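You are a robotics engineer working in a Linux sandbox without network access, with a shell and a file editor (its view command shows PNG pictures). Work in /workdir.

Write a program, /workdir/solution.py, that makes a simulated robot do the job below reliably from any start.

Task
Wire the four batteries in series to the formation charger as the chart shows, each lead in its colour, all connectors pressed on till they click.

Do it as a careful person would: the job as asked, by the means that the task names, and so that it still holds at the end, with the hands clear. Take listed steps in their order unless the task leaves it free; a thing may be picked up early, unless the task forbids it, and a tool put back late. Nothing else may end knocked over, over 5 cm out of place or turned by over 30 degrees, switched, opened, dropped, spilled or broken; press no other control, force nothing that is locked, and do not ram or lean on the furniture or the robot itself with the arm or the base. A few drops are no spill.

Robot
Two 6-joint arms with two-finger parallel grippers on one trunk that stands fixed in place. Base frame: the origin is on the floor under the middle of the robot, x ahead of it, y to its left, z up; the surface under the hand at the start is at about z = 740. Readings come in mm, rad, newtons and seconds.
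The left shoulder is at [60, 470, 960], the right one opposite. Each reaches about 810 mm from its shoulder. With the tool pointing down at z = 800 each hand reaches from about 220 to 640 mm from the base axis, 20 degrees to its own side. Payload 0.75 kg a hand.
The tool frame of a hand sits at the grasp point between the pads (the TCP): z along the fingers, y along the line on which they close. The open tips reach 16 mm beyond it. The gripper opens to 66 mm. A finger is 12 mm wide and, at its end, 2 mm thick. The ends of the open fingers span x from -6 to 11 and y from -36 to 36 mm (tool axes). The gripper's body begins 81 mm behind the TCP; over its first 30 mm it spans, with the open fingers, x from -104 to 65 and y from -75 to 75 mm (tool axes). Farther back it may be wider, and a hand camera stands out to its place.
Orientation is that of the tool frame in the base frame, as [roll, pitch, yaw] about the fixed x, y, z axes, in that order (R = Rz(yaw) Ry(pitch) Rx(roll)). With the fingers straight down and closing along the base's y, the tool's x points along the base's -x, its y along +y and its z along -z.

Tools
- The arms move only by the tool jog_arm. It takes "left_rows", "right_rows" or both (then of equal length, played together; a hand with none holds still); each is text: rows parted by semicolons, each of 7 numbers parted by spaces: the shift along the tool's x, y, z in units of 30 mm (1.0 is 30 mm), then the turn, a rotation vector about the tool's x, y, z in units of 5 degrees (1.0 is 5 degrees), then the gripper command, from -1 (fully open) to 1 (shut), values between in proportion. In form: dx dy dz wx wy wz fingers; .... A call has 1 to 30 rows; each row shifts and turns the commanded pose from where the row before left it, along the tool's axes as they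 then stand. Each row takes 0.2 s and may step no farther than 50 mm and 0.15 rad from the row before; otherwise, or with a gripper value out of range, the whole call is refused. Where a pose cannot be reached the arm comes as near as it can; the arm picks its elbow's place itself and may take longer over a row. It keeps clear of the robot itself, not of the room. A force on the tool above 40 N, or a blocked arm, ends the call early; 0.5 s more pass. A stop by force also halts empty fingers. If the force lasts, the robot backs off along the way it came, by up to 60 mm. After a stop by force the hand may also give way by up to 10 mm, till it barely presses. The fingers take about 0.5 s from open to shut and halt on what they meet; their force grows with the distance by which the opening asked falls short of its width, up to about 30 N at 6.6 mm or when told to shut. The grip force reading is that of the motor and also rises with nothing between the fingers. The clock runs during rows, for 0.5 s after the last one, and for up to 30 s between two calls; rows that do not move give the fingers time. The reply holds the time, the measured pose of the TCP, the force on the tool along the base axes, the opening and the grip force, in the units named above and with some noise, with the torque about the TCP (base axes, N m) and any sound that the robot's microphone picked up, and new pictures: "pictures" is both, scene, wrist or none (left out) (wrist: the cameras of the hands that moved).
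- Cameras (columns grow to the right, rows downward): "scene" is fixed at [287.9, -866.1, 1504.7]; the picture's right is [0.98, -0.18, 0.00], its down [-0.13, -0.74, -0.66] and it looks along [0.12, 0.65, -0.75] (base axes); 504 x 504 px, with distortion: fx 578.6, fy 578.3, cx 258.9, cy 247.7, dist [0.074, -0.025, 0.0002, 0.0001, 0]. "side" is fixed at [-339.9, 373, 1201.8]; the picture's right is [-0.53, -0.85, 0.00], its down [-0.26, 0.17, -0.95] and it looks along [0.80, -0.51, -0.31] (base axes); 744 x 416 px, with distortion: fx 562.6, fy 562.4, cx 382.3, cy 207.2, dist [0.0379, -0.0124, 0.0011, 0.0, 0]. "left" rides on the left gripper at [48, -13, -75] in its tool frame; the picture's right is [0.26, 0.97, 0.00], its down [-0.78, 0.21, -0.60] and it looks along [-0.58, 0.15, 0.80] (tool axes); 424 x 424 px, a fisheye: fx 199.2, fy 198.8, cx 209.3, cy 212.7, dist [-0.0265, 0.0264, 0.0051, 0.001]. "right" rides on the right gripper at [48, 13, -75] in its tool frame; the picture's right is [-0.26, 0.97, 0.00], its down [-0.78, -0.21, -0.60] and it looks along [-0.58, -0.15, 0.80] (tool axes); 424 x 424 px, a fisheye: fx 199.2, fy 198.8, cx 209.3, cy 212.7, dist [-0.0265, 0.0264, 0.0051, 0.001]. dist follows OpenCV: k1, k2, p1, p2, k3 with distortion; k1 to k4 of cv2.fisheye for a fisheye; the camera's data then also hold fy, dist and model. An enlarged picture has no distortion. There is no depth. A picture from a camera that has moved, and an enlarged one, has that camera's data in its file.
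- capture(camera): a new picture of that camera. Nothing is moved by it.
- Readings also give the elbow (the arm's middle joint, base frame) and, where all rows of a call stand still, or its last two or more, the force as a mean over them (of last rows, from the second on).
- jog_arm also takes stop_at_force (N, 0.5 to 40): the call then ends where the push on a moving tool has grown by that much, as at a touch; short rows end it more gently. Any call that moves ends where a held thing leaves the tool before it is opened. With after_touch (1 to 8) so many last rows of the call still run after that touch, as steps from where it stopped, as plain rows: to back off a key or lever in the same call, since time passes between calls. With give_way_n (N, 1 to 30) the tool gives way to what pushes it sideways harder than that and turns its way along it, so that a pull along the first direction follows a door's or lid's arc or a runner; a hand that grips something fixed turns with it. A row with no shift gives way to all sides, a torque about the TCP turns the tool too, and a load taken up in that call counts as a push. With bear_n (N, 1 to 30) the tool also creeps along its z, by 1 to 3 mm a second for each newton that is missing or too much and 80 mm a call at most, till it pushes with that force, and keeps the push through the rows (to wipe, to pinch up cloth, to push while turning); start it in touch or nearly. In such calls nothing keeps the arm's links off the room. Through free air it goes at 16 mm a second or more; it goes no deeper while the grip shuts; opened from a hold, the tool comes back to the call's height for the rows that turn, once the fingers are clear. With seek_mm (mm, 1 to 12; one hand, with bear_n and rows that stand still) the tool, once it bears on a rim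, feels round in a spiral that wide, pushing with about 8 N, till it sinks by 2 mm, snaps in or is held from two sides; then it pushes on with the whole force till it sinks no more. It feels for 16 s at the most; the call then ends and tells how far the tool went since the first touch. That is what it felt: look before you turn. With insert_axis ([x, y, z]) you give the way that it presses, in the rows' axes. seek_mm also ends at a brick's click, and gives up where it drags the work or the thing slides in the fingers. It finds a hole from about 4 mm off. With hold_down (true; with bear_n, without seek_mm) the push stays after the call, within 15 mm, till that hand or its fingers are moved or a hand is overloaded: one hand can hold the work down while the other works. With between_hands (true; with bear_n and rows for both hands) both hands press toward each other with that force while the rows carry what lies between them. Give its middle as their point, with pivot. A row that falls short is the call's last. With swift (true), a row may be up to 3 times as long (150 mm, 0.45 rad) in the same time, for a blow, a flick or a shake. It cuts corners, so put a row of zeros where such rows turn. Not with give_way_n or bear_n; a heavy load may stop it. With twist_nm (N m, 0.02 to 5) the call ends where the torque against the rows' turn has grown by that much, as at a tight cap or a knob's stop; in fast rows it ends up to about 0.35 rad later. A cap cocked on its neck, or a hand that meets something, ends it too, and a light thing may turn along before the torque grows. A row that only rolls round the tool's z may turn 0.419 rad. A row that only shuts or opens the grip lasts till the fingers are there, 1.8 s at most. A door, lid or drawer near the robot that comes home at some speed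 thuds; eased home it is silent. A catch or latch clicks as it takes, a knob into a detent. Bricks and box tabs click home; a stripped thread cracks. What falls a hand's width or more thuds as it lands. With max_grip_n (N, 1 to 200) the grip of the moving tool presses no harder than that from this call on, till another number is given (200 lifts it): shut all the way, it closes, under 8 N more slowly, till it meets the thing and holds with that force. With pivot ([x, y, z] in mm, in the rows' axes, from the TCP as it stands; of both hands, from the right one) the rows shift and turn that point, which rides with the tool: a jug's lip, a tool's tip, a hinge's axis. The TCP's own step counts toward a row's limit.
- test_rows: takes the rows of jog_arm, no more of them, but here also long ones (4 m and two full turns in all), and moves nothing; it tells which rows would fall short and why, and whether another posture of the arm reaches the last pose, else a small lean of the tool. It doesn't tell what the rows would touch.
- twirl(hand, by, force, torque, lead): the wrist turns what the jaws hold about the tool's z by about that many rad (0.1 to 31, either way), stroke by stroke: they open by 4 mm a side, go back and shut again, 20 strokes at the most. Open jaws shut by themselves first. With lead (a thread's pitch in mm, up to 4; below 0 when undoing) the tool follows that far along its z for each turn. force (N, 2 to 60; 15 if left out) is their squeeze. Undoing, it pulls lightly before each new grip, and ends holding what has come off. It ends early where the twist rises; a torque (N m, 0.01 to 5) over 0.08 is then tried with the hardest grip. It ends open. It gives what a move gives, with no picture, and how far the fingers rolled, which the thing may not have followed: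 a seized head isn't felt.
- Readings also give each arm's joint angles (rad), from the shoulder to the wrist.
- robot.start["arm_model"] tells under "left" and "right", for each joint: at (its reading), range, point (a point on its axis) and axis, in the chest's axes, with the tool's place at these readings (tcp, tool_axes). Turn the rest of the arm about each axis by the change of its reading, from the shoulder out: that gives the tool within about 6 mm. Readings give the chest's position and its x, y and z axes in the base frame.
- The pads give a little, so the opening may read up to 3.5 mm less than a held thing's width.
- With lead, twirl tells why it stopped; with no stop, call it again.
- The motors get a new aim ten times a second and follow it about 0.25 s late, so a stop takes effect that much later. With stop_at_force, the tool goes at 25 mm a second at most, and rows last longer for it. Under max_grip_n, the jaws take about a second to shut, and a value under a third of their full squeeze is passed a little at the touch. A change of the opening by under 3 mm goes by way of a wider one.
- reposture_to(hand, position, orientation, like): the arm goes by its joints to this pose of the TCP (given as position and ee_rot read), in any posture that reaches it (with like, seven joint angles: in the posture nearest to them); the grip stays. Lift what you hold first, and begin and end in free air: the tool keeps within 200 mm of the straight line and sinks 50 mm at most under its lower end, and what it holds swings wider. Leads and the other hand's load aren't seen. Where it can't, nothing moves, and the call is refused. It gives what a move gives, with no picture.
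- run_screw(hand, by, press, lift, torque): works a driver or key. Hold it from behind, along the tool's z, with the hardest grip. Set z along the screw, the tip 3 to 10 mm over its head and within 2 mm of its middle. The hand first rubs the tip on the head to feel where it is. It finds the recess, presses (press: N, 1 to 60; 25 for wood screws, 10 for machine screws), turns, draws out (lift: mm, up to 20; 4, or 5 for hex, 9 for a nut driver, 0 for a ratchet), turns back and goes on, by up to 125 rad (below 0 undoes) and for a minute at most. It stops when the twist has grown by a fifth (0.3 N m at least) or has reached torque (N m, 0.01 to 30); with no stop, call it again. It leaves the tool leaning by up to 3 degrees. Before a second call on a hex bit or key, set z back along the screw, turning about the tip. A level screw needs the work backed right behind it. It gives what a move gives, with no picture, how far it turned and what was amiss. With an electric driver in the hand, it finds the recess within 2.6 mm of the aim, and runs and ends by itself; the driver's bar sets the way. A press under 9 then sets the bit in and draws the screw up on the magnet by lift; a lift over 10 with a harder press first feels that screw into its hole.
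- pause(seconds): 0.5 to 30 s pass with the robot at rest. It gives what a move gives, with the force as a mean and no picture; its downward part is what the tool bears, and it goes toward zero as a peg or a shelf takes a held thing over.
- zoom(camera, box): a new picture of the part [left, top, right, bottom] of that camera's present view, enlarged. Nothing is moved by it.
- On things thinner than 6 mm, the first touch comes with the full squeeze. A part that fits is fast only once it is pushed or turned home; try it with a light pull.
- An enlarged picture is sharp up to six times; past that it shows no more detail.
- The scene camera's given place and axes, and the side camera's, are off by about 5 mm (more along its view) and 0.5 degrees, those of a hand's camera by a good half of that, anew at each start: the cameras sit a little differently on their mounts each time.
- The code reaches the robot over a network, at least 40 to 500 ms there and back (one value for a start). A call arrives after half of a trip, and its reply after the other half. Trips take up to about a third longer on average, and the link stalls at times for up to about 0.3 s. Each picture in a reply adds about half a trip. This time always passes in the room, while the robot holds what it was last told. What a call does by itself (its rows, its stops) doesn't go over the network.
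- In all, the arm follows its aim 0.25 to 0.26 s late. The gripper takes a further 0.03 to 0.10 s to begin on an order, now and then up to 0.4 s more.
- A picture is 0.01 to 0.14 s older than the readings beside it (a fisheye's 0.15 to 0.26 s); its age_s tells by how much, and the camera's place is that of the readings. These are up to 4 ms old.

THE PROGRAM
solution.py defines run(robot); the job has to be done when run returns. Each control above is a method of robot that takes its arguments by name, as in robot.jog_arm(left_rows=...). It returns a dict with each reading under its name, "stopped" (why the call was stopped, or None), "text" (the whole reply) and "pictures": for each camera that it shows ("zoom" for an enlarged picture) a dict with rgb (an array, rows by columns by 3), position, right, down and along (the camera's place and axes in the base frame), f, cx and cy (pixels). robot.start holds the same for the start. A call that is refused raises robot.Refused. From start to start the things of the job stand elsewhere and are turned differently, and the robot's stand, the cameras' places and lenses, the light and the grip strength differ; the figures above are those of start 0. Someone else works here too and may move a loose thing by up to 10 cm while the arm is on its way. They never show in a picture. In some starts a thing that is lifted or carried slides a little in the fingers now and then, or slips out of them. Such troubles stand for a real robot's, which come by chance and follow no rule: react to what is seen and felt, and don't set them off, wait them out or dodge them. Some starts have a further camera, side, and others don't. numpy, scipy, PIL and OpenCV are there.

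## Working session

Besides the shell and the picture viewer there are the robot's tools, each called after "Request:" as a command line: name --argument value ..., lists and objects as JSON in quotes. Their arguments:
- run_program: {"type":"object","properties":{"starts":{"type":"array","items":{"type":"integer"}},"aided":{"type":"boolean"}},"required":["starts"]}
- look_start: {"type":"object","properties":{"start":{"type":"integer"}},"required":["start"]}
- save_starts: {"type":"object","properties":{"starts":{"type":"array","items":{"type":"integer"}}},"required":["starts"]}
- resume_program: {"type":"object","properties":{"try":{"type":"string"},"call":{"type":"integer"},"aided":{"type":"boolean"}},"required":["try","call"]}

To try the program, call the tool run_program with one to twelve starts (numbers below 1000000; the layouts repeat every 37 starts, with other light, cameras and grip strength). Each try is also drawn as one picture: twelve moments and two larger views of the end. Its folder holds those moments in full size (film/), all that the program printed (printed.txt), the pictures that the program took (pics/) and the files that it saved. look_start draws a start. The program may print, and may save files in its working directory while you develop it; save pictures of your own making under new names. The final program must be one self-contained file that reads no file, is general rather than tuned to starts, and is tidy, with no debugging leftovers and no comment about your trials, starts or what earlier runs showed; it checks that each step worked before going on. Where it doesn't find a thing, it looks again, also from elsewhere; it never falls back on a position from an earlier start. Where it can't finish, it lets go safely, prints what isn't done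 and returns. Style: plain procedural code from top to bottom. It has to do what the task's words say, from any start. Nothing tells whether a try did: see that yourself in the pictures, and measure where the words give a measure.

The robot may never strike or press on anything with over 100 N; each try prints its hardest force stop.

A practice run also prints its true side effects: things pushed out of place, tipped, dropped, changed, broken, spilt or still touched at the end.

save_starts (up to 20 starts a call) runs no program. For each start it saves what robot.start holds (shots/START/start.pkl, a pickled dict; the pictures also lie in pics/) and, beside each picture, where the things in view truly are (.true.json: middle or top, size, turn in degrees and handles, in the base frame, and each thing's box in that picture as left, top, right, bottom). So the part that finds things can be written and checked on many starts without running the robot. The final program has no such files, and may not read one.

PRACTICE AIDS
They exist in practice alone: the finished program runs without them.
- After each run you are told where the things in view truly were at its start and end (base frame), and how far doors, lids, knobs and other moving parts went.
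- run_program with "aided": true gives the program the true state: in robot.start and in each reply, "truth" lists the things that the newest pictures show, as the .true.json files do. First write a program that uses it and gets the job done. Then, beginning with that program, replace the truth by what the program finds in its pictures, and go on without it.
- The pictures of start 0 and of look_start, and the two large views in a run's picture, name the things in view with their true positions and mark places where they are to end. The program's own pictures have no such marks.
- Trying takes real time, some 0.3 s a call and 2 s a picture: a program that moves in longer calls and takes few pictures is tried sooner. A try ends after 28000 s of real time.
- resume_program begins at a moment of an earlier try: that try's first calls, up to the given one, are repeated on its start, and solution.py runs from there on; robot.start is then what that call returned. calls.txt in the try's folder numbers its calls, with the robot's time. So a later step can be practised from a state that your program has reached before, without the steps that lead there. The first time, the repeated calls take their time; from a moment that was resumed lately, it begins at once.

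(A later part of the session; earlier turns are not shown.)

```bash
cd /workdir && cat src/c_see.py
```

```text
# ---------------------------------------------------------------- seeing

def ramp(value, low, high):
    return np.clip((value - low) / (high - low), 0, 1)


def hand_mask(view):
    """The pixels that show the hand itself, or lie outside the fisheye's circle."""
    hand = np.zeros(view.rgb.shape[:2], np.uint8)
    local = place(inverse(view.pose) @ view.tool, finger_points(view.width, 0.8)).reshape(2, len(FINGER_DEPTHS), 6, 3)
    for finger in local:
        for part in zip(finger, finger[1:]):
            if np.vstack(part)[:, 2].min() > 1:
                cv2.fillConvexPoly(hand, cv2.convexHull(np.clip(pixels(view, np.vstack(part)), -9000, 9000).round().astype(np.int32)), 255)
    if view.fisheye is not None:
        v, u = np.indices(hand.shape)
        hand[(np.hypot(u - view.middle[0], v - view.middle[1]) > 1.02 * view.focal[0]) | (v > view.middle[1] + 0.7 * view.focal[1])] = 255
    return hand


def classify(view):
    """Adds maps to a picture: of the hand, of what lies behind each pixel, and from 0 to 255 of the colours."""
    origin, uv = view.pose[:3, 3], np.indices(view.rgb.shape[:2])[::-1].transpose(1, 2, 0)
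    view.hand = hand_mask(view)
    view.reach = np.minimum(fixture_range(origin, rays(view, uv)), 5000).astype(np.float32)
    ground = place(inverse(world.fixture), on_level(view, uv, TABLE))[..., :2]
    bare = (view.reach == 5000) & np.all((ground > BENCH[0]) & (ground < BENCH[1]), -1)
    view.bare = 255 * cv2.erode(bare.astype(np.uint8), np.ones((3, 3)))
    rgb = view.rgb.astype(np.float32)
    smooth = cv2.GaussianBlur(rgb, (0, 0), 1.2)
    table = smooth[bare & (view.hand == 0) & (ground[..., 0] < 220)]
    if len(table) > 3000:
        view.arm.table_colour = np.median(table[table[:, 1] >= np.percentile(table[:, 1], 55)], axis=0)
    r, g, b = np.moveaxis((rgb if view.fisheye is not None else smooth) / view.arm.table_colour, 2, 0)
    tint = np.moveaxis(smooth / view.arm.table_colour, 2, 0)
    greenness = tint[1] - (tint[0] + tint[2]) / 2
    glare = ramp(greenness / (tint[1] + 0.02), -0.06, -0.11) * ramp(tint[1], 0.85, 0.72) * (abs(tint[0] - tint[2]) < 0.15 * tint[1])
    maps = {'red': ramp((r - g) / (r + g + 0.1), 0.14, 0.36), 'blue': ramp((b - r) / (b + r + 0.1), 0.08, 0.26),
            'black': np.maximum(glare, ramp(np.maximum(g + 2.5 * np.clip(greenness, -0.06, 0.03), np.maximum(r, b) - 0.15), 0.72, 0.42)),
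            'table': (abs(tint[0] - tint[1]) < 0.08 * tint[1]) & (abs(tint[2] - tint[1]) < 0.08 * tint[1]) & (g > 0.6),
            'chart': (greenness < -0.08 * tint[1]) & (g > 0.7) & (abs(r - b) < 0.25)}
    view.maps = {name: (255.0 * value).astype(np.uint8) for name, value in maps.items()}
    return view


def sample(image, uv, outside=0):
    """The image's values at these pixels."""
    flat = np.clip(uv, -99, 9999).reshape(-1, 2).astype(np.float32)
    parts = [cv2.remap(image, flat[None, k:k + 30000], None, cv2.INTER_LINEAR, borderValue=outside)[0] for k in range(0, len(flat), 30000)]
    return np.concatenate(parts).reshape(uv.shape[:-1] + image.shape[2:])


def fixture_range(origin, directions):
    """How far rays run before they meet the tray, the batteries or the charger."""
    start, way = place(inverse(world.fixture), origin), directions @ world.fixture[:3, :3] + 1e-9
    reach = np.full(way.shape[:-1], np.inf)
    for low, high in BLOCKS:
        a, b = (low - start) / way, (high - start) / way
        enter, leave = np.minimum(a, b).max(-1), np.maximum(a, b).min(-1)
        reach = np.where((enter < leave) & (enter > 0), np.minimum(reach, enter), reach)
    return reach


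def sightings(view, points):
    """For each point its pixel and distance, whether nothing hides it, and whether bare table lies behind it."""
    local = (points - view.pose[:3, 3]) @ view.pose[:3, :3]
    uv, distance = pixels(view, local), norm(local)
    visible = (sample(view.hand, uv, 255) < 20) & (sample(view.reach, uv) > distance) & (local[..., 2] > 0.3 * distance)
    return uv, distance, visible, sample(view.bare, uv) > 200


def spot_connectors(views, colour, points):
    """The points round which every view shows a lump of this colour as thick as a connector."""
    pro, contra, clear, total = np.zeros((4, len(points)))
    for view in views:
        uv, distance, visible, bare = sightings(view, points)
        mask = ((view.maps[colour] > 110) | (view.hand > 0)).astype(np.uint8)
        size = (sample(cv2.distanceTransform(mask, cv2.DIST_L2, 5), uv) + 0.3) * distance / view.focal[0]
        visible &= distance < 2.3 * view.focal[0]
        pro += visible & (size >= 6.5)
        contra += visible & (size < 4.5)
        clear += visible & bare & (size >= 6.5) & (size < 17)
        total += visible * np.minimum(size, 11)
    score = np.where((pro >= 2) & (clear >= 1) & (contra <= 0.2 * pro), total / np.maximum(pro + contra, 1) + 0.2 * np.minimum(clear, 5), 0)
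    found = []
    while score.max(initial=0) > 0:
        near = norm(points - points[score.argmax()])
        found.append(points[(near < 8) & (score > score.max() - 1)].mean(0))
        score[near < 19] = 0
    return found


def evidence(views, colour, middle, radius, step):
    """Rays round `middle`, how much of the colour each shows, and how much that counts."""
    a, b = combinations(*[np.arange(-radius, radius + 0.1, step)] * 2)
    disc = np.column_stack([a, b])[np.hypot(a, b) <= radius]
    parts = []
    for view in views:
        origin = view.pose[:3, 3]
        across = unit(np.cross(middle - origin, view.pose[:3, 1]))
        points = middle + disc @ np.array([across, unit(np.cross(across, middle - origin))])
        uv, distance, visible, bare = sightings(view, points + 8 * unit(origin - points))
        shown = sample(view.maps[colour], uv) / 255
        weight = np.where(bare | (colour == 'red'), 1 - 0.35 * shown, 1 - shown) * min(1, 1.2 * view.focal[0] / distance.mean())
        parts.append(np.column_stack([np.broadcast_to(origin, points.shape), unit(points - origin), shown, weight])[visible & (weight > 0.05)])
    parts = np.vstack(parts + [np.zeros((0, 8))])
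    for other in world.loose:
        if 17 < norm(other.middle - middle) < 110:
            parts = parts[cylinder_outline(Record(origin=parts[:, :3], way=parts[:, 3:6]), other.middle, other.pose[:3, 2], RADIUS, HEIGHT) > 1.5]
    return Record(origin=parts[:, :3], way=parts[:, 3:6], shown=parts[:, 6], weight=parts[:, 7], step=step)


def cylinder_outline(seen, middle, axis, radius, length):
    """How far each ray passes outside a cylinder's outline."""
    offset = seen.origin - middle
    offset = offset - seen.way * np.einsum('ij,ij->i', offset, seen.way)[:, None]
    cosine = abs(seen.way @ axis)[:, None]
    sine = np.sqrt(np.maximum(1 - cosine ** 2, 1e-8))
    along = abs(offset @ axis)[:, None] / sine
    across = np.sqrt(np.maximum(np.einsum('ij,ij->i', offset, offset)[:, None] - along ** 2, 0))
    angle = np.linspace(0, np.pi / 2, 7)
    support = length / 2 * sine * np.sin(angle) + radius * np.sqrt(np.cos(angle) ** 2 + (cosine * np.sin(angle)) ** 2)
    return (across * np.cos(angle) + along * np.sin(angle) - support).max(1)


def misfit(seen, T, softness, boot=True):
    """The weighted differences between a connector at the pose T and what the rays show."""
    outside = cylinder_outline(seen, place(T, (0, 0, HEIGHT / 2)), T[:3, 2], RADIUS - 0.2, HEIGHT - 0.2)
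    if boot:
        outside = np.minimum(outside, cylinder_outline(seen, place(T, (BOOT_END - 5, 0, BOOT_LEVEL)), T[:3, 0], BOOT_RADIUS, 10))
    return (0.5 - 0.5 * np.tanh(outside / softness) - seen.shown) * seen.weight * seen.step


def refine(seen, T, softness, boot, prior):
    """The pose near T that fits best, and its cost; `prior` gives further residuals for a pose."""
    centre = pose((0, 0, HEIGHT / 2))

    def moved(x):
        return T @ centre @ nudge(x * (1, 1, 1, 0.07, 0.07, 0.07)) @ inverse(centre)

    fit = least_squares(lambda x: np.concatenate([misfit(seen, moved(x), softness, boot), prior(moved(x)), 0.03 * x]),
                        np.zeros(6), max_nfev=14, ftol=1e-4, xtol=1e-3)
    return moved(fit.x), 2 * fit.cost


def on_table(T):
    """A residual that draws a connector's lowest point to the table, as long as it is near."""
    lowest = place(T, (0, 0, HEIGHT / 2))[2] - HEIGHT / 2 * abs(T[2, 2]) - RADIUS * np.sqrt(max(1 - T[2, 2] ** 2, 0) + 1e-4)
    return [3 * np.arctan((lowest - TABLE) / 2)]


def connector_at(T, colour, post=None, **more):
    return Record(pose=T, middle=place(T, (0, 0, HEIGHT / 2)), colour=colour, post=post, partner=None, cable=None, clutter=None, **more)


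def hollowness(views, T, level):
    """From -1 to 1, how surely the pictures show the face of a connector at this level as flat or as having a bore."""
    ring, outward, total = turn(2, HEADINGS[::3])[:, :, 0], np.sign(level - HEIGHT / 2) * T[:3, 2], 0.0
    for view in views:
        way = view.pose[:3, 3] - place(T, (0, 0, level))
        uv, _, visible, _ = sightings(view, place(T, np.vstack([2 * ring, 4.5 * ring, 8.6 * ring]) + level * UP))
        inner, rim = np.split(np.log(sample(view.rgb, uv).sum(-1) + 15.0), [2 * len(ring)])
        contrast, scatter = (np.median(abs(values - np.median(rim))) for values in (inner, rim))
        if visible.all() and norm(way) < 0.5 * view.focal[0] and scatter < max(0.05, min(0.15, 0.5 * contrast)):
            total += ramp(outward @ unit(way), 0.22, 0.4) * (2 * ramp(contrast, 0.05, 0.17) - 1)
    return np.clip(total, -1, 1)


def fit_connector(views, colour, middle):
    """The connector near `middle`, whether it stands, lies or leans."""
    seen = evidence(views, colour, middle, 28, 2.0)
    if len(seen.shown) < 300:
        return None
    lying = [pose((*middle[:2], max(TABLE + RADIUS, middle[2] - 3)), turn(2, heading) @ turn(1, np.pi / 2)) for heading in np.radians([0, 45, 90, 135])]
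    starts = [T @ pose((0, 0, -HEIGHT / 2)) for T in lying + [pose((*middle[:2], max(TABLE + HEIGHT / 2, middle[2])))]]
    T = min((refine(seen, T, 1.8, False, on_table) for T in starts), key=lambda fit: fit[1])[0]
    seen = evidence(views, colour, place(T, (0, 0, HEIGHT / 2)), 26, 1.0)
    T = refine(seen, T, 0.8, False, on_table)[0]
    fits = []
    for end in (T, T @ pose((0, 0, HEIGHT), turn(0, np.pi))):
        rolled = [end @ pose(R=turn(2, angle)) for angle in HEADINGS]
        rolled = [T for T in rolled if place(T, (BOOT_END, 0, BOOT_LEVEL))[2] > TABLE - 1] or rolled
        fit, cost = refine(seen, min(rolled, key=lambda T: np.sum(misfit(seen, T, 0.8) ** 2)), 0.6, True, on_table)
        fits.append((cost + 20 * (hollowness(views, end, HEIGHT) - hollowness(views, end, 0) + (end[2, 2] < -0.7)), fit))
    T = min(fits, key=lambda fit: fit[0])[1]
    return connector_at(T, colour, flaw=flaw(seen, T), margin=abs(fits[0][0] - fits[1][0]))


def flaw(seen, T):
    """The share of a connector's inside that isn't its colour, plus that of a band round it that is."""
    outside = cylinder_outline(seen, place(T, (0, 0, HEIGHT / 2)), T[:3, 2], RADIUS, HEIGHT)
    inner, band = outside < -1.2, (outside > 1.2) & (outside < 5)
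    if inner.sum() * seen.step ** 2 < 150 or band.sum() * seen.step ** 2 < 80:
        return 9.0
    return 4 * np.average(1 - seen.shown[inner], weights=seen.weight[inner]) + np.average(seen.shown[band], weights=seen.weight[band])


def cable_doubt(views, colour, points):
    """From 0 to 1, how much the pictures speak against a cable at each of these points."""
    against, count = 0.1, 0.4
    for view in views:
        uv, distance, visible, bare = sightings(view, points)
        doubt = ramp(sample(view.gaps, uv) * distance / view.focal[0], 0.3, 3.5)
        weight = visible * np.minimum(1, (1.3 * view.focal[0] / distance) ** 2) * np.where(bare | (colour == 'red'), 1, doubt)
        against, count = against + weight * doubt, count + weight
    return np.where(np.minimum(points[:, 2] - TABLE, fixture_distance(points)) < 0.5, 3.0, against / count)


def trace_cables(views, colour, ends):
    """The cable that fits the pictures best between any two of these connectors: its cost and its course, by pair."""
    for view in views:
        view.gaps = cv2.distanceTransform((view.maps[colour] < 70).astype(np.uint8), cv2.DIST_L2, 5)
    angle = np.radians(np.arange(0, 360, 15))
    rings = [place(end.pose, turn(2, angle) @ (CABLE_ROOT, 0, BOOT_LEVEL)) for end in ends]
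    ring_costs = [4 * cable_doubt(views, colour, ring) + 0.6 * (1 - np.cos(angle)) for ring in rings]
    bend, around = (np.append(v, 0) for v in combinations([0.13, 0.3, 0.6], np.radians(np.arange(0, 360, 60))))
    steps, cables = 27, {}
    for first, ring in enumerate(rings):
        root, heading, rise = combinations(np.argsort(ring_costs[first])[:8], np.radians(np.arange(0, 360, 20)), np.radians(np.arange(-60, 90, 20)))
        course, way, cost = ring[root, None], (turn(2, heading) @ turn(1, -rise))[:, :, 0], ring_costs[first][root]
        for count in range(1, steps + 2):
            across, spin = unit(np.cross(way, UP) + 1e-6), (around + count)[:, None, None]
            ways = (np.cos(bend)[:, None, None] * way
                    + np.sin(bend)[:, None, None] * (np.cos(spin) * across + np.sin(spin) * np.cross(across, way))).reshape(-1, 3)
            parents = np.tile(np.arange(len(way)), len(bend))
            points = course[parents, -1] + CABLE_LENGTH / steps * ways
            inside = np.min([norm(points - end.middle) for end in ends], axis=0) < 13
            costs = cost[parents] + np.repeat(1.6 * bend ** 2, len(way)) + cable_doubt(views, colour, points) + 0.2 * inside
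            order = np.argsort(costs)[:5000]
            keep = order[np.sort(np.unique(np.round(np.hstack([points / 4, ways * 1.6])[order]), axis=0, return_index=True)[1])[:600]]
            course, way, cost = np.concatenate([course[parents[keep]], points[keep, None]], 1), ways[keep], costs[keep]
            for second in range(len(ends)) if count >= steps - 1 else ():
                total = cost + (0.25 * np.maximum(norm(course[:, -1, None] - rings[second]) - 4, 0) + ring_costs[second]).min(1)
                pair = min(first, second), max(first, second)
                if second != first and total.min() < cables.get(pair, (np.inf,))[0]:
                    cables[pair] = total.min(), course[total.argmin()]
    return cables


def pairings(members, singles):
    """All ways to split these into pairs, with up to so many left single."""
    if not members:
        return [[]]
    ways = pairings(members[1:], singles - 1) if singles else []
    return ways + [[(members[0], other)] + rest for other in members[1:] for rest in pairings([m for m in members[1:] if m != other], singles)]


def find_chart(views):
    """Finds the chart's foot: a straight border with table before it and white board behind it."""
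    x, y = np.arange(100, 420, 4.0), np.arange(-400, 500, 4.0)
    ground = place(world.fixture, np.column_stack(combinations(x, y, [TABLE])))
    board, table, count = np.zeros((3, len(ground)))
    for view in views:
        uv, _, visible, _ = sightings(view, ground)
        board += visible * sample(view.maps['chart'], uv) / 255
        table += visible * sample(view.maps['table'], uv) / 255
        count += visible
    board, table = ((v / np.maximum(count, 1)).reshape(len(x), len(y)).astype(np.float32) for v in (board, table))
    cx, cy, angle = combinations(np.arange(120, 330, 4.0), np.arange(-150, 250, 10.0), np.radians(np.arange(-30, 31, 2)))
    feet = pose(np.column_stack([cx, cy, 0 * cx]), turn(2, angle))
    score = 0
    for image, depth in ((board, 7), (table, -7)):
        points = place(feet, [(depth, along, 0) for along in range(-200, 201, 20)])
        score = score + sample(image, (points[..., 1::-1] - (y[0], x[0])) / 4).mean(1)
    if score.max() > 1.1:
        world.chart, world.chart_width = world.fixture @ feet[score.argmax()], 235.0


def best_vantage(arm, target, distances, cost):
    q, sight = vantage_points(arm, target, distances)
    if not len(q):
        return None, np.inf
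    costs = cost(sight) + 0.06 * abs(q[:, 3]) + 0.05 * abs(q - joints(arm)).max(1)
    return q[costs.argmin()], costs.min()


def survey(lookouts, level=TABLE, distances=(240, 290)):
    """Pictures from above of these places of the tray's frame, each by the arm that is better placed."""
    views, targets = [], [place(world.fixture, (x, y, level)) for x, y in lookouts]
    plans = []
    for target in targets:
        options = [(arm, *best_vantage(arm, target, distances, lambda sight: sight[:, 2])) for arm in world.arms]
        plans.append(min(options, key=lambda option: option[2] + 0.0003 * norm(target - option[0].shoulder)))
    for arm, q, _ in sorted(plans, key=lambda plan: (plan[0].parked, plan[0].name)):
        make_way(arm)
        arm.opening = FULL_OPENING
        if q is not None and travel(arm, q):
            views.append(classify(capture(arm)))
    return views


def find_connectors(views, colour, count, heights):
    """Adds up to so many connectors of a colour, with their middles at about these heights, to the loose ones."""
    points = np.vstack([shifted_to(bench_spots(3, 6), height) for height in heights])
    gaps = fixture_distance(points + 3 * UP)
    points = points[(room_distance(points + 3 * UP, posts=False) > 8) & ((points[:, 2] < TABLE + HEIGHT / 2) | (gaps < 50))]
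    others = [other for other in world.loose if other.colour != colour]
    found = [connector_at(pose(spot - HEIGHT / 2 * UP), colour, flaw=9.0) for spot in spot_connectors(views, colour, points)[:count + 4]]
    for second_round in (False, True):
        for k, rough in enumerate(found):
            world.loose = others + found
            if not second_round or sum(norm(other.middle - rough.middle) < 55 for other in found) > 1:
                found[k] = fit_connector(views, colour, rough.middle) or rough
        fits, found = sorted(found, key=lambda fit: fit.flaw), []
        for fit in fits:
            if fit.flaw < (1.6 if second_round else 3.0) and all(norm(fit.middle - other.middle) > 18 for other in found):
                found.append(fit)
    world.loose = others + found[:count]
    return found[:count]


def inspect(arm, connector):
    """Three enlarged pictures of a connector that show it from above and from its ends, if possible with bare table behind it."""
    target = connector.middle
    q, sight = vantage_points(arm, target, [150, 190], room=22)
    cameras = place(forward(arm, q), arm.mount[:3, 3])
    hidden, end_on = np.zeros(len(q)), np.minimum(abs(sight @ connector.pose[:3, 2]), 0.5)
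    for offset in ((18, 0, 0), (-18, 0, 0), (0, 18, 0), (0, -18, 0), (0, 0, 18)):
        blocked = fixture_range(cameras, unit(target + offset - cameras))
        hidden += np.where(blocked < norm(target - cameras), 1.0, 0.25 * np.isfinite(blocked))
    views, used = [], []
    while len(used) < 3 and len(q):
        worth = np.minimum(np.min([norm(sight - other) for other in used], axis=0), 0.85) + end_on if used else -sight[:, 2]
        k = np.argmin(0.4 * hidden - worth + 0.1 * abs(q[:, 3]) + 0.08 * abs(q - joints(arm)).max(1))
        used.append(sight[k])
        if travel(arm, q[k], 30):
            views.append(close_up(arm, target, 48))
    return views


def find_clutter(views, connector):
    """Points round a connector at which the pictures show cables, its own among them, or other connectors."""
    across = np.arange(-35, 36, 2.5)
    points = connector.middle + np.column_stack(combinations(across, across, across[7:-3]))
    pro, contra = np.zeros((2, len(points)))
    for view in views:
        uv, _, visible, bare = sightings(view, points)
        seen = Record(origin=np.broadcast_to(view.pose[:3, 3], points.shape), way=unit(points - view.pose[:3, 3]))
        beside = cylinder_outline(seen, connector.middle, connector.pose[:3, 2], RADIUS, HEIGHT) > 2
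        shown = np.max([sample(view.maps[colour], uv) for colour in COLOURS], axis=0) > 110
        pro += visible * np.where(beside, bare & shown, 0.5)
        contra += visible & beside & ~shown
    return points[(pro >= len(views) / 2 + 0.5) & (contra == 0) & (points[:, 2] > TABLE + 1) & (fixture_distance(points) > 3)]


def examine(arm, connector):
    """Improves a connector's pose from close by; tells whether it is still there."""
    make_way(arm)
    arm.opening, views = FULL_OPENING, []
    for _ in range(2):
        views += inspect(arm, connector)
        fit = fit_connector(views, connector.colour, connector.middle)
        if fit is None or fit.flaw > 1.3 or norm(fit.middle - connector.middle) > 14:
            return False
        connector.pose, connector.middle, connector.flaw = fit.pose, fit.middle, fit.flaw
        if fit.margin > 15:
            break
    connector.clutter = find_clutter(views, connector)
    return True


def last_look(arm, connector):
    """The pose of the connector before the fingers, or None if it is gone."""
    seen = evidence([close_up(arm, connector.middle, 34)], connector.colour, connector.middle, 26, 0.8)
    if len(seen.shown) < 300:
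        return connector.pose
    start = inverse(connector.pose)

    def prior(T):
        return np.append(1.5 * (place(T, (0, 0, HEIGHT / 2)) - connector.middle), 60 * Rotation.from_matrix((start @ T)[:3, :3]).as_rotvec())

    T = refine(seen, connector.pose, 0.6, True, prior)[0]
    moved = norm(place(T, (0, 0, HEIGHT / 2)) - connector.middle) > 4
    return None if moved or max(1.8, connector.flaw + 1) < flaw(seen, T) < 9 else T


def look_in_hand(arm, colour, held):
    """The held connector's pose in the tool's frame."""
    now = tool(arm)
    middle = place(now @ held, (0, 0, HEIGHT / 2))
    seen = evidence([close_up(arm, middle, 32)], colour, middle, 28, 0.7)
    pinch = (0, 0, (PINCH - held[:3, 3]) @ held[:3, 2])

    def prior(T):
        local = inverse(now) @ T
        slid = place(local, pinch) - place(held, pinch)
        spin = Rotation.from_matrix(held[:3, :3].T @ local[:3, :3]).as_rotvec()
        return np.concatenate([[3 * slid[1], 150 * local[1, 2]], 2 * np.arctan(slid[::2] / 2), np.arctan(spin / 0.15)])

    fits = []
    for slide, pivot in ((0, 0), (0, 0.4), (0, -0.4), (5, 0), (-5, 0)):
        start = now @ pose(PINCH, turn(1, pivot)) @ pose(-PINCH) @ held @ pose((0, 0, slide))
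        fits.append(refine(seen, refine(seen, start, 1.2, True, prior)[0], 0.4, True, prior))
    T = min(fits, key=lambda fit: fit[1])[0]
    return centred(inverse(now) @ T) if flaw(seen, T) < 1.5 else held
```

```bash
cd /workdir && cat src/e_act.py src/f_job.py src/z_run.py
```

```text
# ---------------------------------------------------------------- handling

def holds(arm):
    return abs(world.reply[arm.name + '_width'] - 2 * RADIUS + 1) < 2.2


def centred(held):
    """A connector's pose in the tool's frame, as the shut fingers leave it."""
    axis = held[:3, 2]
    R = Rotation.from_rotvec(np.cross(axis, unit(axis * (1, 0, 1)))).as_matrix() @ held[:3, :3]
    pinched = place(held, (0, 0, (PINCH - held[:3, 3]) @ axis))
    return pose(pinched * (1, 0, 1) - R[:, 2] * ((PINCH - held[:3, 3]) @ axis), R)


def take(arm, connector, grasp):
    """Shuts the fingers on a connector; gives its pose in the tool's frame, or None."""
    goal = connector.pose @ grasp
    stand_off = next((T for T in (shifted(goal @ pose((0, 0, -50)), rise * UP) for rise in (30, 15)) if slack(arm, solve(arm, T)) > 0), goal @ pose((0, 0, -50)))
    world.failed_grasps.append(goal)
    make_way(arm)
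    arm.opening = PICK_OPENING
    if not (travel(arm, solve(arm, stand_off), 25) and glide(arm, goal @ pose((0, 0, -50))) and glide(arm, goal @ pose((0, 0, -27)), rest=2)):
        return None
    seen = connector.pose if connector.post else last_look(arm, connector)
    if seen is not None:
        goal = seen @ grasp
        settle(arm, goal @ pose((0, 0, -22)), PINCH, 1.0)
        glide(arm, goal @ pose((0, 0, -3)), 6)
        if norm(tool(arm)[:3, 3] - goal[:3, 3]) < 8 and settle(arm, goal, PINCH, 0.6) < 2:
            grip(arm, 0, 5)
            if holds(arm):
                return centred(inverse(tool(arm)) @ seen)
    let_go(arm)
    return None


def lift(arm):
    """Lifts what the fingers have taken; lets go if it doesn't come along."""
    if glide(arm, shifted(tool(arm), 32 * UP), 8, force=0) and holds(arm):
        world.failed_grasps.pop()
        return True
    let_go(arm)
    return False


def let_go(arm):
    """Opens the fingers and draws the hand back."""
    grip(arm, PICK_OPENING, 4)
    start = tool(arm)
    for back, rise in ((50, 0), (35, 10), (20, 25), (0, 40)):
        if glide(arm, shifted(start @ pose((0, 0, -back)), rise * UP), 10):
            break
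    glide(arm, shifted(tool(arm), 30 * UP), 20)


def reach_with(arm, q, point, target):
    """Sets the first three of these joint angles so that a point of the tool comes to `target`."""
    q = q.copy()
    for _ in range(8):
        at = place(forward(arm, q), point)
        J = (place(forward(arm, q[:, None] + 1e-4 * np.eye(6)[:3]), point) - at[:, None]) / 1e-4
        step = np.linalg.solve(J @ np.swapaxes(J, 1, 2) + 50 * np.eye(3), J @ (target - at)[..., None])[..., 0]
        q[:, :3] = np.clip(q[:, :3] + np.clip(step, -0.3, 0.3), (JOINT_LOW + arm.offset)[:3], (JOINT_HIGH + arm.offset)[:3])
    return q


def load_clearance(arm, q, held, post=None):
    """The least gap between the room and the arm with the connector that it holds."""
    T = forward(arm, q)
    points = place(T @ held, [(0, 0, 6), (0, 0, 27)])
    load = np.minimum(room_distance(points, post), loose_distance(points)).min(-1) - 12
    return np.minimum(np.minimum(body_clearance(arm, q, post) - 4, finger_clearance(T, 2 * RADIUS, post)), load)


def carry(arm, held, goal, anchor, post=None, vias=()):
    """Takes the held connector to the tool pose `goal`, clear of everything and within its cable's length of `anchor`.

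    The cable's root goes by way of `vias`; the wrist turns at the first of them, where the cable hangs down from the hand.
    """
    ends, point = np.array([joints(arm), solve(arm, goal)]), place(held, CABLE_HANGS)
    a, b = place(forward(arm, ends), point)
    paths = [(34.0 * bool(vias) + 0.015 * norm(b - a), np.vstack([ends[:1], straight(arm, goal)]))]
    for height in (0, 805, 877, 892, 912, 935, 965):
        over_a, over_b = (shifted_to(p, max(height, p[2])) for p in (a, b))
        for penalty, detour in [(0.5, [])] if not vias else [(0.5, [vias[0], *vias]), (30.0, [])]:
            corners, leg = np.array([a, over_a, *detour, over_b, b]), 2 if detour else 1
            part = np.linspace(0, len(corners) - 1, 16 * len(corners) - 15)
            line = np.column_stack([np.interp(part, np.arange(len(corners)), column) for column in corners.T])
            for choice, window in enumerate(((leg, leg + 1), (leg - 0.7, leg + 0.7), (leg + 0.3, len(corners) - 1.9))):
                q = reach_with(arm, ends[0] + ramp(part, *window)[:, None] * (ends[1] - ends[0]), point, line)
                short = norm(place(forward(arm, q), point) - line).max()
                paths.append((penalty + 0.3 * choice + 0.02 * short + 0.015 * norm(np.diff(corners, axis=0)).sum(), np.vstack([q[:-1], ends[1:]])))
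    best = None
    for cost, q in paths:
        if slack(arm, q).min() > -0.08 and abs(np.diff(q, axis=0)).max() < 0.6 and (best is None or cost < best[0]):
            gaps, line = load_clearance(arm, q, held, post), place(forward(arm, q), point)
            needed = np.minimum(12, np.minimum(gaps[0] + 0.15 * norm(line - a), gaps[-1] + 0.15 * norm(line - b)))
            stretch = cable_needed(anchor, line) if anchor is not None else np.zeros(1)
            cost += 2 * max((needed - gaps).max(), 0) + 0.5 * max(stretch.max() - max(stretch[0], stretch[-1], CABLE_LENGTH - 10), 0)
            if best is None or cost < best[0]:
                best = cost, q, gaps.min() - min(gaps[0], gaps[-1], 2)
    return best is not None and best[2] > -2 and follow(arm, best[1], 20.0, rest=2) and holds(arm)


def show_pose(arm, held, anchor, goal):
    """A tool pose, if possible on the way to `goal`, at which the hand's camera sees bare table behind the held connector."""
    now, point = tool(arm), place(held, (0, 0, HEIGHT / 2))
    here = place(now, point)
    x, y, z, pitch, roll, yaw = combinations(*[[0, -30, 30, -70, 70, -120, 120]] * 2, [790, 830, 880], [0, -0.4, 0.4], [0, -0.4, 0.4], [0, -0.7, 0.7])
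    R, spots = turn(2, yaw) @ now[:3, :3] @ turn(1, pitch) @ turn(0, roll), np.column_stack([here[0] + x, here[1] + y, z])
    T = pose(spots - R @ point, R)
    cameras, q = place(T, arm.mount[:3, 3]), solve(arm, T)
    stretch = np.maximum(cable_needed(anchor, spots) - max(CABLE_LENGTH - 15, cable_needed(anchor, here[None])[0]), 0)
    cost = 0.002 * (norm(spots - here) + norm(spots - goal)) + 0.25 * (abs(pitch) + abs(roll) + abs(yaw)) + 0.04 * stretch
    others = np.vstack([np.zeros((1, 3))] + [np.vstack([other.middle, *([] if other.cable is None else other.cable)]) for other in world.loose])
    for across in np.array([(0, 0, 0), (22, 0, 8), (-22, 0, -8), (0, 16, 0), (0, -16, 0)]):
        way = unit(place(T, point + across) - cameras)
        ground = cameras + way * ((TABLE + 5 - cameras[:, 2]) / np.minimum(way[:, 2], -1e-3))[:, None]
        local = place(inverse(world.fixture), ground)[:, :2]
        bare = np.isinf(fixture_range(cameras, way)) & np.all((local > BENCH[0]) & (local < (220, BENCH[1][1])), -1)
        cost += 0.6 * ~bare + 0.12 * (cKDTree(others).query(ground)[0] < 18)
    cost[slack(arm, q) < 0.05] = np.inf
    chosen = np.argsort(cost)[:400]
    cost = cost[chosen] + shortfall(np.nan_to_num(load_clearance(arm, q[chosen], held)), 14, 7)
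    return T[chosen[cost.argmin()]] if np.isfinite(cost.min()) else now


def lower_on_post(arm, post, heading, held):
    """Lets the held connector feel its way on to the post; gives the tool's pose on the seat, or None after lifting it off again."""
    seated, mouth, clicks = seat_pose(post, heading) @ inverse(held), held[:3, 3], world.clicks
    for height in (10, 6, 3):
        creep(arm, shifted(seated, (POST_TOP - SEAT + height) * UP), mouth)
    if settle(arm, shifted(seated, (POST_TOP - SEAT + 3) * UP), mouth, 1.6) < 4:
        lower = forward(arm, solve(arm, shifted(tool(arm), -5 * UP)) - arm.offset)
        axis = unit((inverse(forward(arm, arm.read)) @ lower)[:3, 3])
        note(world.robot.jog_arm(**{arm.name + '_rows': '0 0 0 0 0 0 1;0 0 0 0 0 0 1'}, bear_n=7, seek_mm=7, insert_axis=axis.tolist()))
        arm.aim, arm.way, arm.lead = arm.read, np.zeros(6), np.zeros(6)
        off = place(tool(arm), mouth) - place(seated, mouth)
        if world.clicks > clicks or (norm(off[:2]) < 6 and off[2] < 8):
            return shifted(seated, off * (1, 1, 0) * min(1, 2 / (norm(off[:2]) + 0.01)))
    for _ in range(6):
        if place(tool(arm), mouth)[2] < POST_TOP + 12:
            glide(arm, shifted(tool(arm), 7 * UP), 4)
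    return None


def bear_down(arm, seated, forces, centring=0.0):
    """Presses harder and harder till a click is heard or the tool leaves its pose `seated`; steers against a drift by `centring`."""
    clicks, steer = world.clicks, np.zeros(2)
    for force in forces:
        off = tool(arm)[:3, 3] - seated[:3, 3]
        steer -= centring * off[:2]
        if world.clicks > clicks or off[2] < -5 or norm(off[:2]) > 8:
            break
        if not follow(arm, [solve(arm, shifted(seated, (*steer, off[2] - 0.5)))], rest=2, force=force):
            break
    follow(arm, [joints(arm)], force=4)


def press_top(arm, post):
    """Presses a connector that sits loose on its post home with the shut fingertips."""
    G = grasp_pose(0, np.radians([0, 12, -12, 24, -24]), HEIGHT + 3.5)
    cost, q = seat_costs(arm, post, G)
    kind, heading = np.unravel_index((cost + 0.1 * np.nan_to_num(abs(q - joints(arm)).max(-1))).argmin(), cost.shape)
    seated, clicks = seat_pose(post, HEADINGS[heading]) @ G[kind], world.clicks
    arm.opening = 0
    if np.isfinite(cost.min()) and travel(arm, solve(arm, shifted(seated, 35 * UP)), 20):
        glide(arm, shifted(seated, 20 * UP), 8)
        settle(arm, shifted(seated, 14 * UP), PINCH, 1.0)
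        glide(arm, shifted(seated, 2 * UP), 3, force=2)
        if world.clicks == clicks:
            bear_down(arm, seated, (7, 12, 17, 22, 27, 31), 0.6)
        glide(arm, shifted(tool(arm), 45 * UP), 12)


def set_down(arm, held, link, post, anchor):
    """Puts the held connector on the table so that it can be plugged on `post` from there, and lets go."""
    for goal in resting_poses(arm, held, anchor, post)[:6] if holds(arm) else ():
        vias = [anchor + 125 * UP] if abs(solve(arm, goal) - joints(arm))[5] > 1.6 else []
        if carry(arm, held, shifted(goal, 18 * UP), anchor, vias=vias):
            glide(arm, shifted(goal, 4 * UP), 6)
            creep(arm, goal, PINCH)
            break
        if not holds(arm):
            break
    for end in ends_on(link):
        end.far_end = shifted_to(place(tool(arm) @ held, (0, 0, HEIGHT / 2)), TABLE + RADIUS)
    let_go(arm)


def choose_heading(arm, held, link, post, anchor):
    """The best heading of the boot on `post`, and the tool's pose over the post for it."""
    cost, q = (value[0] for value in seat_costs(arm, post, inverse(held)[None]))
    cost = cost + boot_costs(link, post, anchor) + 0.05 * np.nan_to_num(abs(q[:, 5] - joints(arm)[5]))
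    heading = HEADINGS[cost.argmin()]
    return heading, seat_pose(post, heading, POST_TOP + 16) @ inverse(held) if np.isfinite(cost.min()) else None


def lay(arm, held, link, post, source, spot):
    """Lifts the held connector till its lead's other end, now at `source`, hangs free, and lowers that end on to `spot`."""
    hover, point = choose_heading(arm, held, link, post, spot)[1], place(held, CABLE_HANGS)
    if hover is None:
        return False
    track = np.vstack([np.linspace(place(tool(arm), point), source, 20), np.linspace(source, spot, 20)])
    height = CABLE_LENGTH + (945 if fixture_distance(shifted_to(track, TABLE + RADIUS)).min() < 3 else 825)
    q = reach_with(arm, solve(arm, hover)[None], point, spot[None] + (CABLE_LENGTH + 5) * UP)[0]
    return carry(arm, held, forward(arm, q), None, vias=[shifted_to(source, height), shifted_to(spot, height)])


def plug(arm, held, link, post, anchor):
    """Puts the held connector on `post` and presses it home; its lead's other end is at `anchor`."""
    for attempt in range(4):
        if attempt and holds(arm):
            carry(arm, held, show_pose(arm, held, anchor, seat_pose(post, 0, POST_TOP + 25)[:3, 3]), anchor)
            held = look_in_hand(arm, link.colour, held)
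        heading, hover = choose_heading(arm, held, link, post, anchor)
        vias = [anchor + 125 * UP, place(seat_pose(post, heading), (85, 0, 70))] if ends_on(link) else []
        if hover is None or not holds(arm) or not carry(arm, held, hover, anchor, post, vias):
            break
        clicks = world.clicks
        seated = lower_on_post(arm, post, heading, held)
        if seated is not None:
            if world.clicks == clicks:
                bear_down(arm, seated, (8, 12, 16, 19))
            world.plugged[post] = connector_at(seat_pose(post, heading), link.colour, post, far_end=anchor, bystanders=[other.middle for other in world.loose])
            let_go(arm)
            for _ in range(2):
                if world.clicks == clicks:
                    press_top(arm, post)
            world.plugged[post].clicked = world.clicks > clicks
            return
    set_down(arm, held, link, post, anchor)
# ---------------------------------------------------------------- the job

def done(link):
    return sum(end.clicked for end in ends_on(link)) == 2


def count_loose(colour):
    return sum(2 - len(ends_on(link)) for link in LINKS if link.colour == colour)


def observe(colour):
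    """Finds the loose connectors of a colour, and their cables; looks farther while some are missing."""
    near, far = ('right', 'left') if colour == 'black' else ('left', 'right')
    views, count = [], count_loose(colour)
    for stage, side in enumerate((near, 'strips', far)):
        views += survey(LOOKOUTS[side])
        world.loose = []
        found = find_connectors(views, colour, count, [753])
        if stage and len(found) < count:
            found = find_connectors(views, colour, count, [753, 775, 795, 815])
        if len(found) == count:
            break
    for other in COLOURS:
        if other != colour and count_loose(other) and (stage or 'black' not in (colour, other)):
            find_connectors(views, other, count_loose(other), [753])
    for name in {connector.colour for connector in world.loose}:
        pair_up(views, name)
    return found


def mismatch(connector, end):
    """What speaks against a connector being on the lead of a plugged `end`: it isn't where that was left, or it was there before."""
    if end.post is None:
        return 0.0
    return min((norm(connector.middle - end.far_end) / 35) ** 2, 12) - 6 + 10 * any(norm(connector.middle - spot) < 7 for spot in end.bystanders)


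def pair_up(views, colour):
    """Gives each loose connector of a colour its lead's other end, how sure that is, and the course of its cable."""
    loose = [connector for connector in world.loose if connector.colour == colour]
    ends = loose + [ends_on(link)[0] for link in LINKS if link.colour == colour and len(ends_on(link)) == 1]
    cables = trace_cables(views, colour, ends) if len(ends) > 1 else {}
    ways = sorted((sum(cables[one, other][0] + mismatch(ends[one], ends[other]) - 24 for one, other in pairs), pairs)
                  for pairs in pairings(list(range(len(ends))), count_loose(colour) - len(loose)))
    for pair in ways[0][1]:
        cost, course = cables[pair]
        for one, other in (pair, pair[::-1]):
            ends[one].partner = ends[other]
            ends[one].sureness = min([total - ways[0][0] for total, pairs in ways if pair not in pairs], default=99)
            ends[one].cable = np.linspace(course[:-1], course[1:], 3, endpoint=False).reshape(-1, 3) if cost < 15 else None


def bare_posts(posts, distances):
    """Those of these posts whose bright tops show in pictures from above."""
    views = survey([POSTS[post] for post in posts], POST_TOP, distances)
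    marks = [tuple(mark[:2]) for match in filter(None, map(match_posts, views)) for mark in match.marks]
    return [post for post in posts if POSTS[post] in marks]


def check_posts():
    """Strikes off the connectors whose posts show bare, and do so again at a second look."""
    for post in bare_posts(bare_posts(list(world.plugged), (190, 230)), (150, 175)):
        del world.plugged[post]


def best_option(link, connectors):
    """The best choice of connector, arm, grasp and post for the next end of a link; None if there is no way.

    A connector is plugged directly if that can be done well, or else it is first laid down anew.
    """
    posts, kinds, options = [post for post in link.posts if post not in world.plugged], grasps(), []
    for arm in world.arms:
        picks = [(connector, *pick_costs(arm, connector, kinds)) for connector in connectors if norm(connector.middle - arm.shoulder) < 780]
        for post in posts if picks else ():
            seats = seat_costs(arm, post, kinds.poses[0, kinds.direct])
            for connector, pick, q in picks:
                anchor, rest = (ends_on(link)[0].middle, 0.0) if ends_on(link) else choose_spot(arm, link, post, connector)
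                options.append(Record(arm=arm, connector=connector, post=post, anchor=anchor, rest=rest, direct=True, pick=pick, q=q,
                                      costs=pick + plugging_costs(kinds, q, seats, boot_costs(link, post, anchor))))
    extra = 2.0 + 0.7 * min(link.setbacks, MOST_SETBACKS)
    if all(option.costs.min() > extra + 1 for option in options):
        for option in [Record(**vars(option)) for option in options if option.connector.post is None and np.isfinite(option.pick.min())]:
            anchor, option.direct = option.anchor if ends_on(link) else option.connector.middle, False
            option.costs = option.pick + extra + moving_costs(option.arm, option.connector, kinds, option.q, anchor, option.post)
            options.append(option)
    for option in options:
        option.cost, option.grasp = option.costs.min(), kinds.poses.reshape(-1, 4, 4)[option.costs.argmin()]
    return min((option for option in options if option.cost < 13), key=lambda option: option.cost + option.rest, default=None)


def deliver(link, option, held, source):
    """Plugs the held connector or lays it where it can be plugged from; a first end's partner is fetched from `source` before."""
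    arm, anchor = option.arm, option.anchor if ends_on(link) else source
    if option.direct and not ends_on(link):
        world.tried.append(option.anchor)
        link.setbacks = 0
        if lay(arm, held, link, option.post, source, option.anchor):
            anchor = option.anchor
    (plug if option.direct else set_down)(arm, held, link, option.post, anchor)


def advance(link):
    """Looks for the next end of a link on the table, takes it and delivers it."""
    connectors = observe(link.colour)
    if ends_on(link):
        connectors = [connector for connector in connectors if connector.partner is ends_on(link)[0] and connector.sureness > 5]
    else:
        connectors = [connector for connector in connectors if connector.partner is None or connector.partner.post is None]
    option = best_option(link, connectors)
    if option is None:
        link.setbacks += MOST_SETBACKS
        return
    connector = option.connector
    for end in ends_on(link):
        end.far_end = connector.middle
    option = best_option(link, [connector]) if examine(option.arm, connector) else None
    link.setbacks += 1 if option else 2
    world.tried.append(connector.middle)
    held = option and take(option.arm, connector, option.grasp)
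    if held is not None and lift(option.arm):
        world.loose = [other for other in world.loose if other is not connector]
        deliver(link, option, held, (connector.partner or connector).middle)


def replug(link, end):
    """Pulls an end off its post and plugs it anew: it hasn't clicked, or its lead's other end can't be had where it lies."""
    del world.plugged[end.post]
    option, pops = best_option(link, [end]), world.pops
    held = option and take(option.arm, end, option.grasp)
    if held is not None and lift(option.arm):
        deliver(link, option, held, end.far_end)
        return
    world.plugged[end.post], link.setbacks = end, MOST_SETBACKS - 1
    if held is not None:
        end.clicked = world.pops == pops
    check_posts()


def wire(link):
    """Works on a link till both its ends have clicked or the tries are used up."""
    world.loose, world.tried, world.failed_grasps = [], [], []
    for _ in range(12):
        ends, pops = sorted(ends_on(link), key=lambda end: end.clicked), world.pops
        if done(link):
            return
        link.spots = link.spots or {post: laying_spots(link, post) for post in link.posts}
        if ends and (not ends[0].clicked or link.setbacks >= MOST_SETBACKS):
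            replug(link, ends[0])
        else:
            advance(link)
            if world.pops > pops:
                check_posts()


def set_up(robot):
    """Finds the batteries, calibrates both arms and finds the chart; tells whether that worked."""
    world.robot, world.arms = robot, [new_arm(name, robot.start) for name in ('left', 'right')]
    note(robot.start)
    for arm in world.arms:
        resume(arm)
        park(arm)
    first, views = find_fixture() or find_fixture(), []
    for arm in sorted(world.arms, key=lambda arm: arm is not first):
        make_way(arm)
        more = first and (calibrate_arm(arm) or calibrate_arm(arm))
        if not more:
            return False
        views += more
    for view in views:
        aim_view(view)
        classify(view)
    find_chart(views + survey(LOOKOUTS['strips']))
    return True


def run(robot):
    if set_up(robot):
        observe('blue')
        charger_links = sorted(LINKS[:2], key=lambda link: covering(link, [other for other in world.loose if other.colour != link.colour]))
        for _ in range(3):
            for link in charger_links + LINKS[2:]:
                wire(link)
            check_posts()
            if all(map(done, LINKS)):
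                break
    for arm in world.arms:
        park(arm)
    for link in LINKS:
        if not done(link):
            print(f'Not done: the {link.colour} lead from {link.posts[0]} to {link.posts[1]}.')
```

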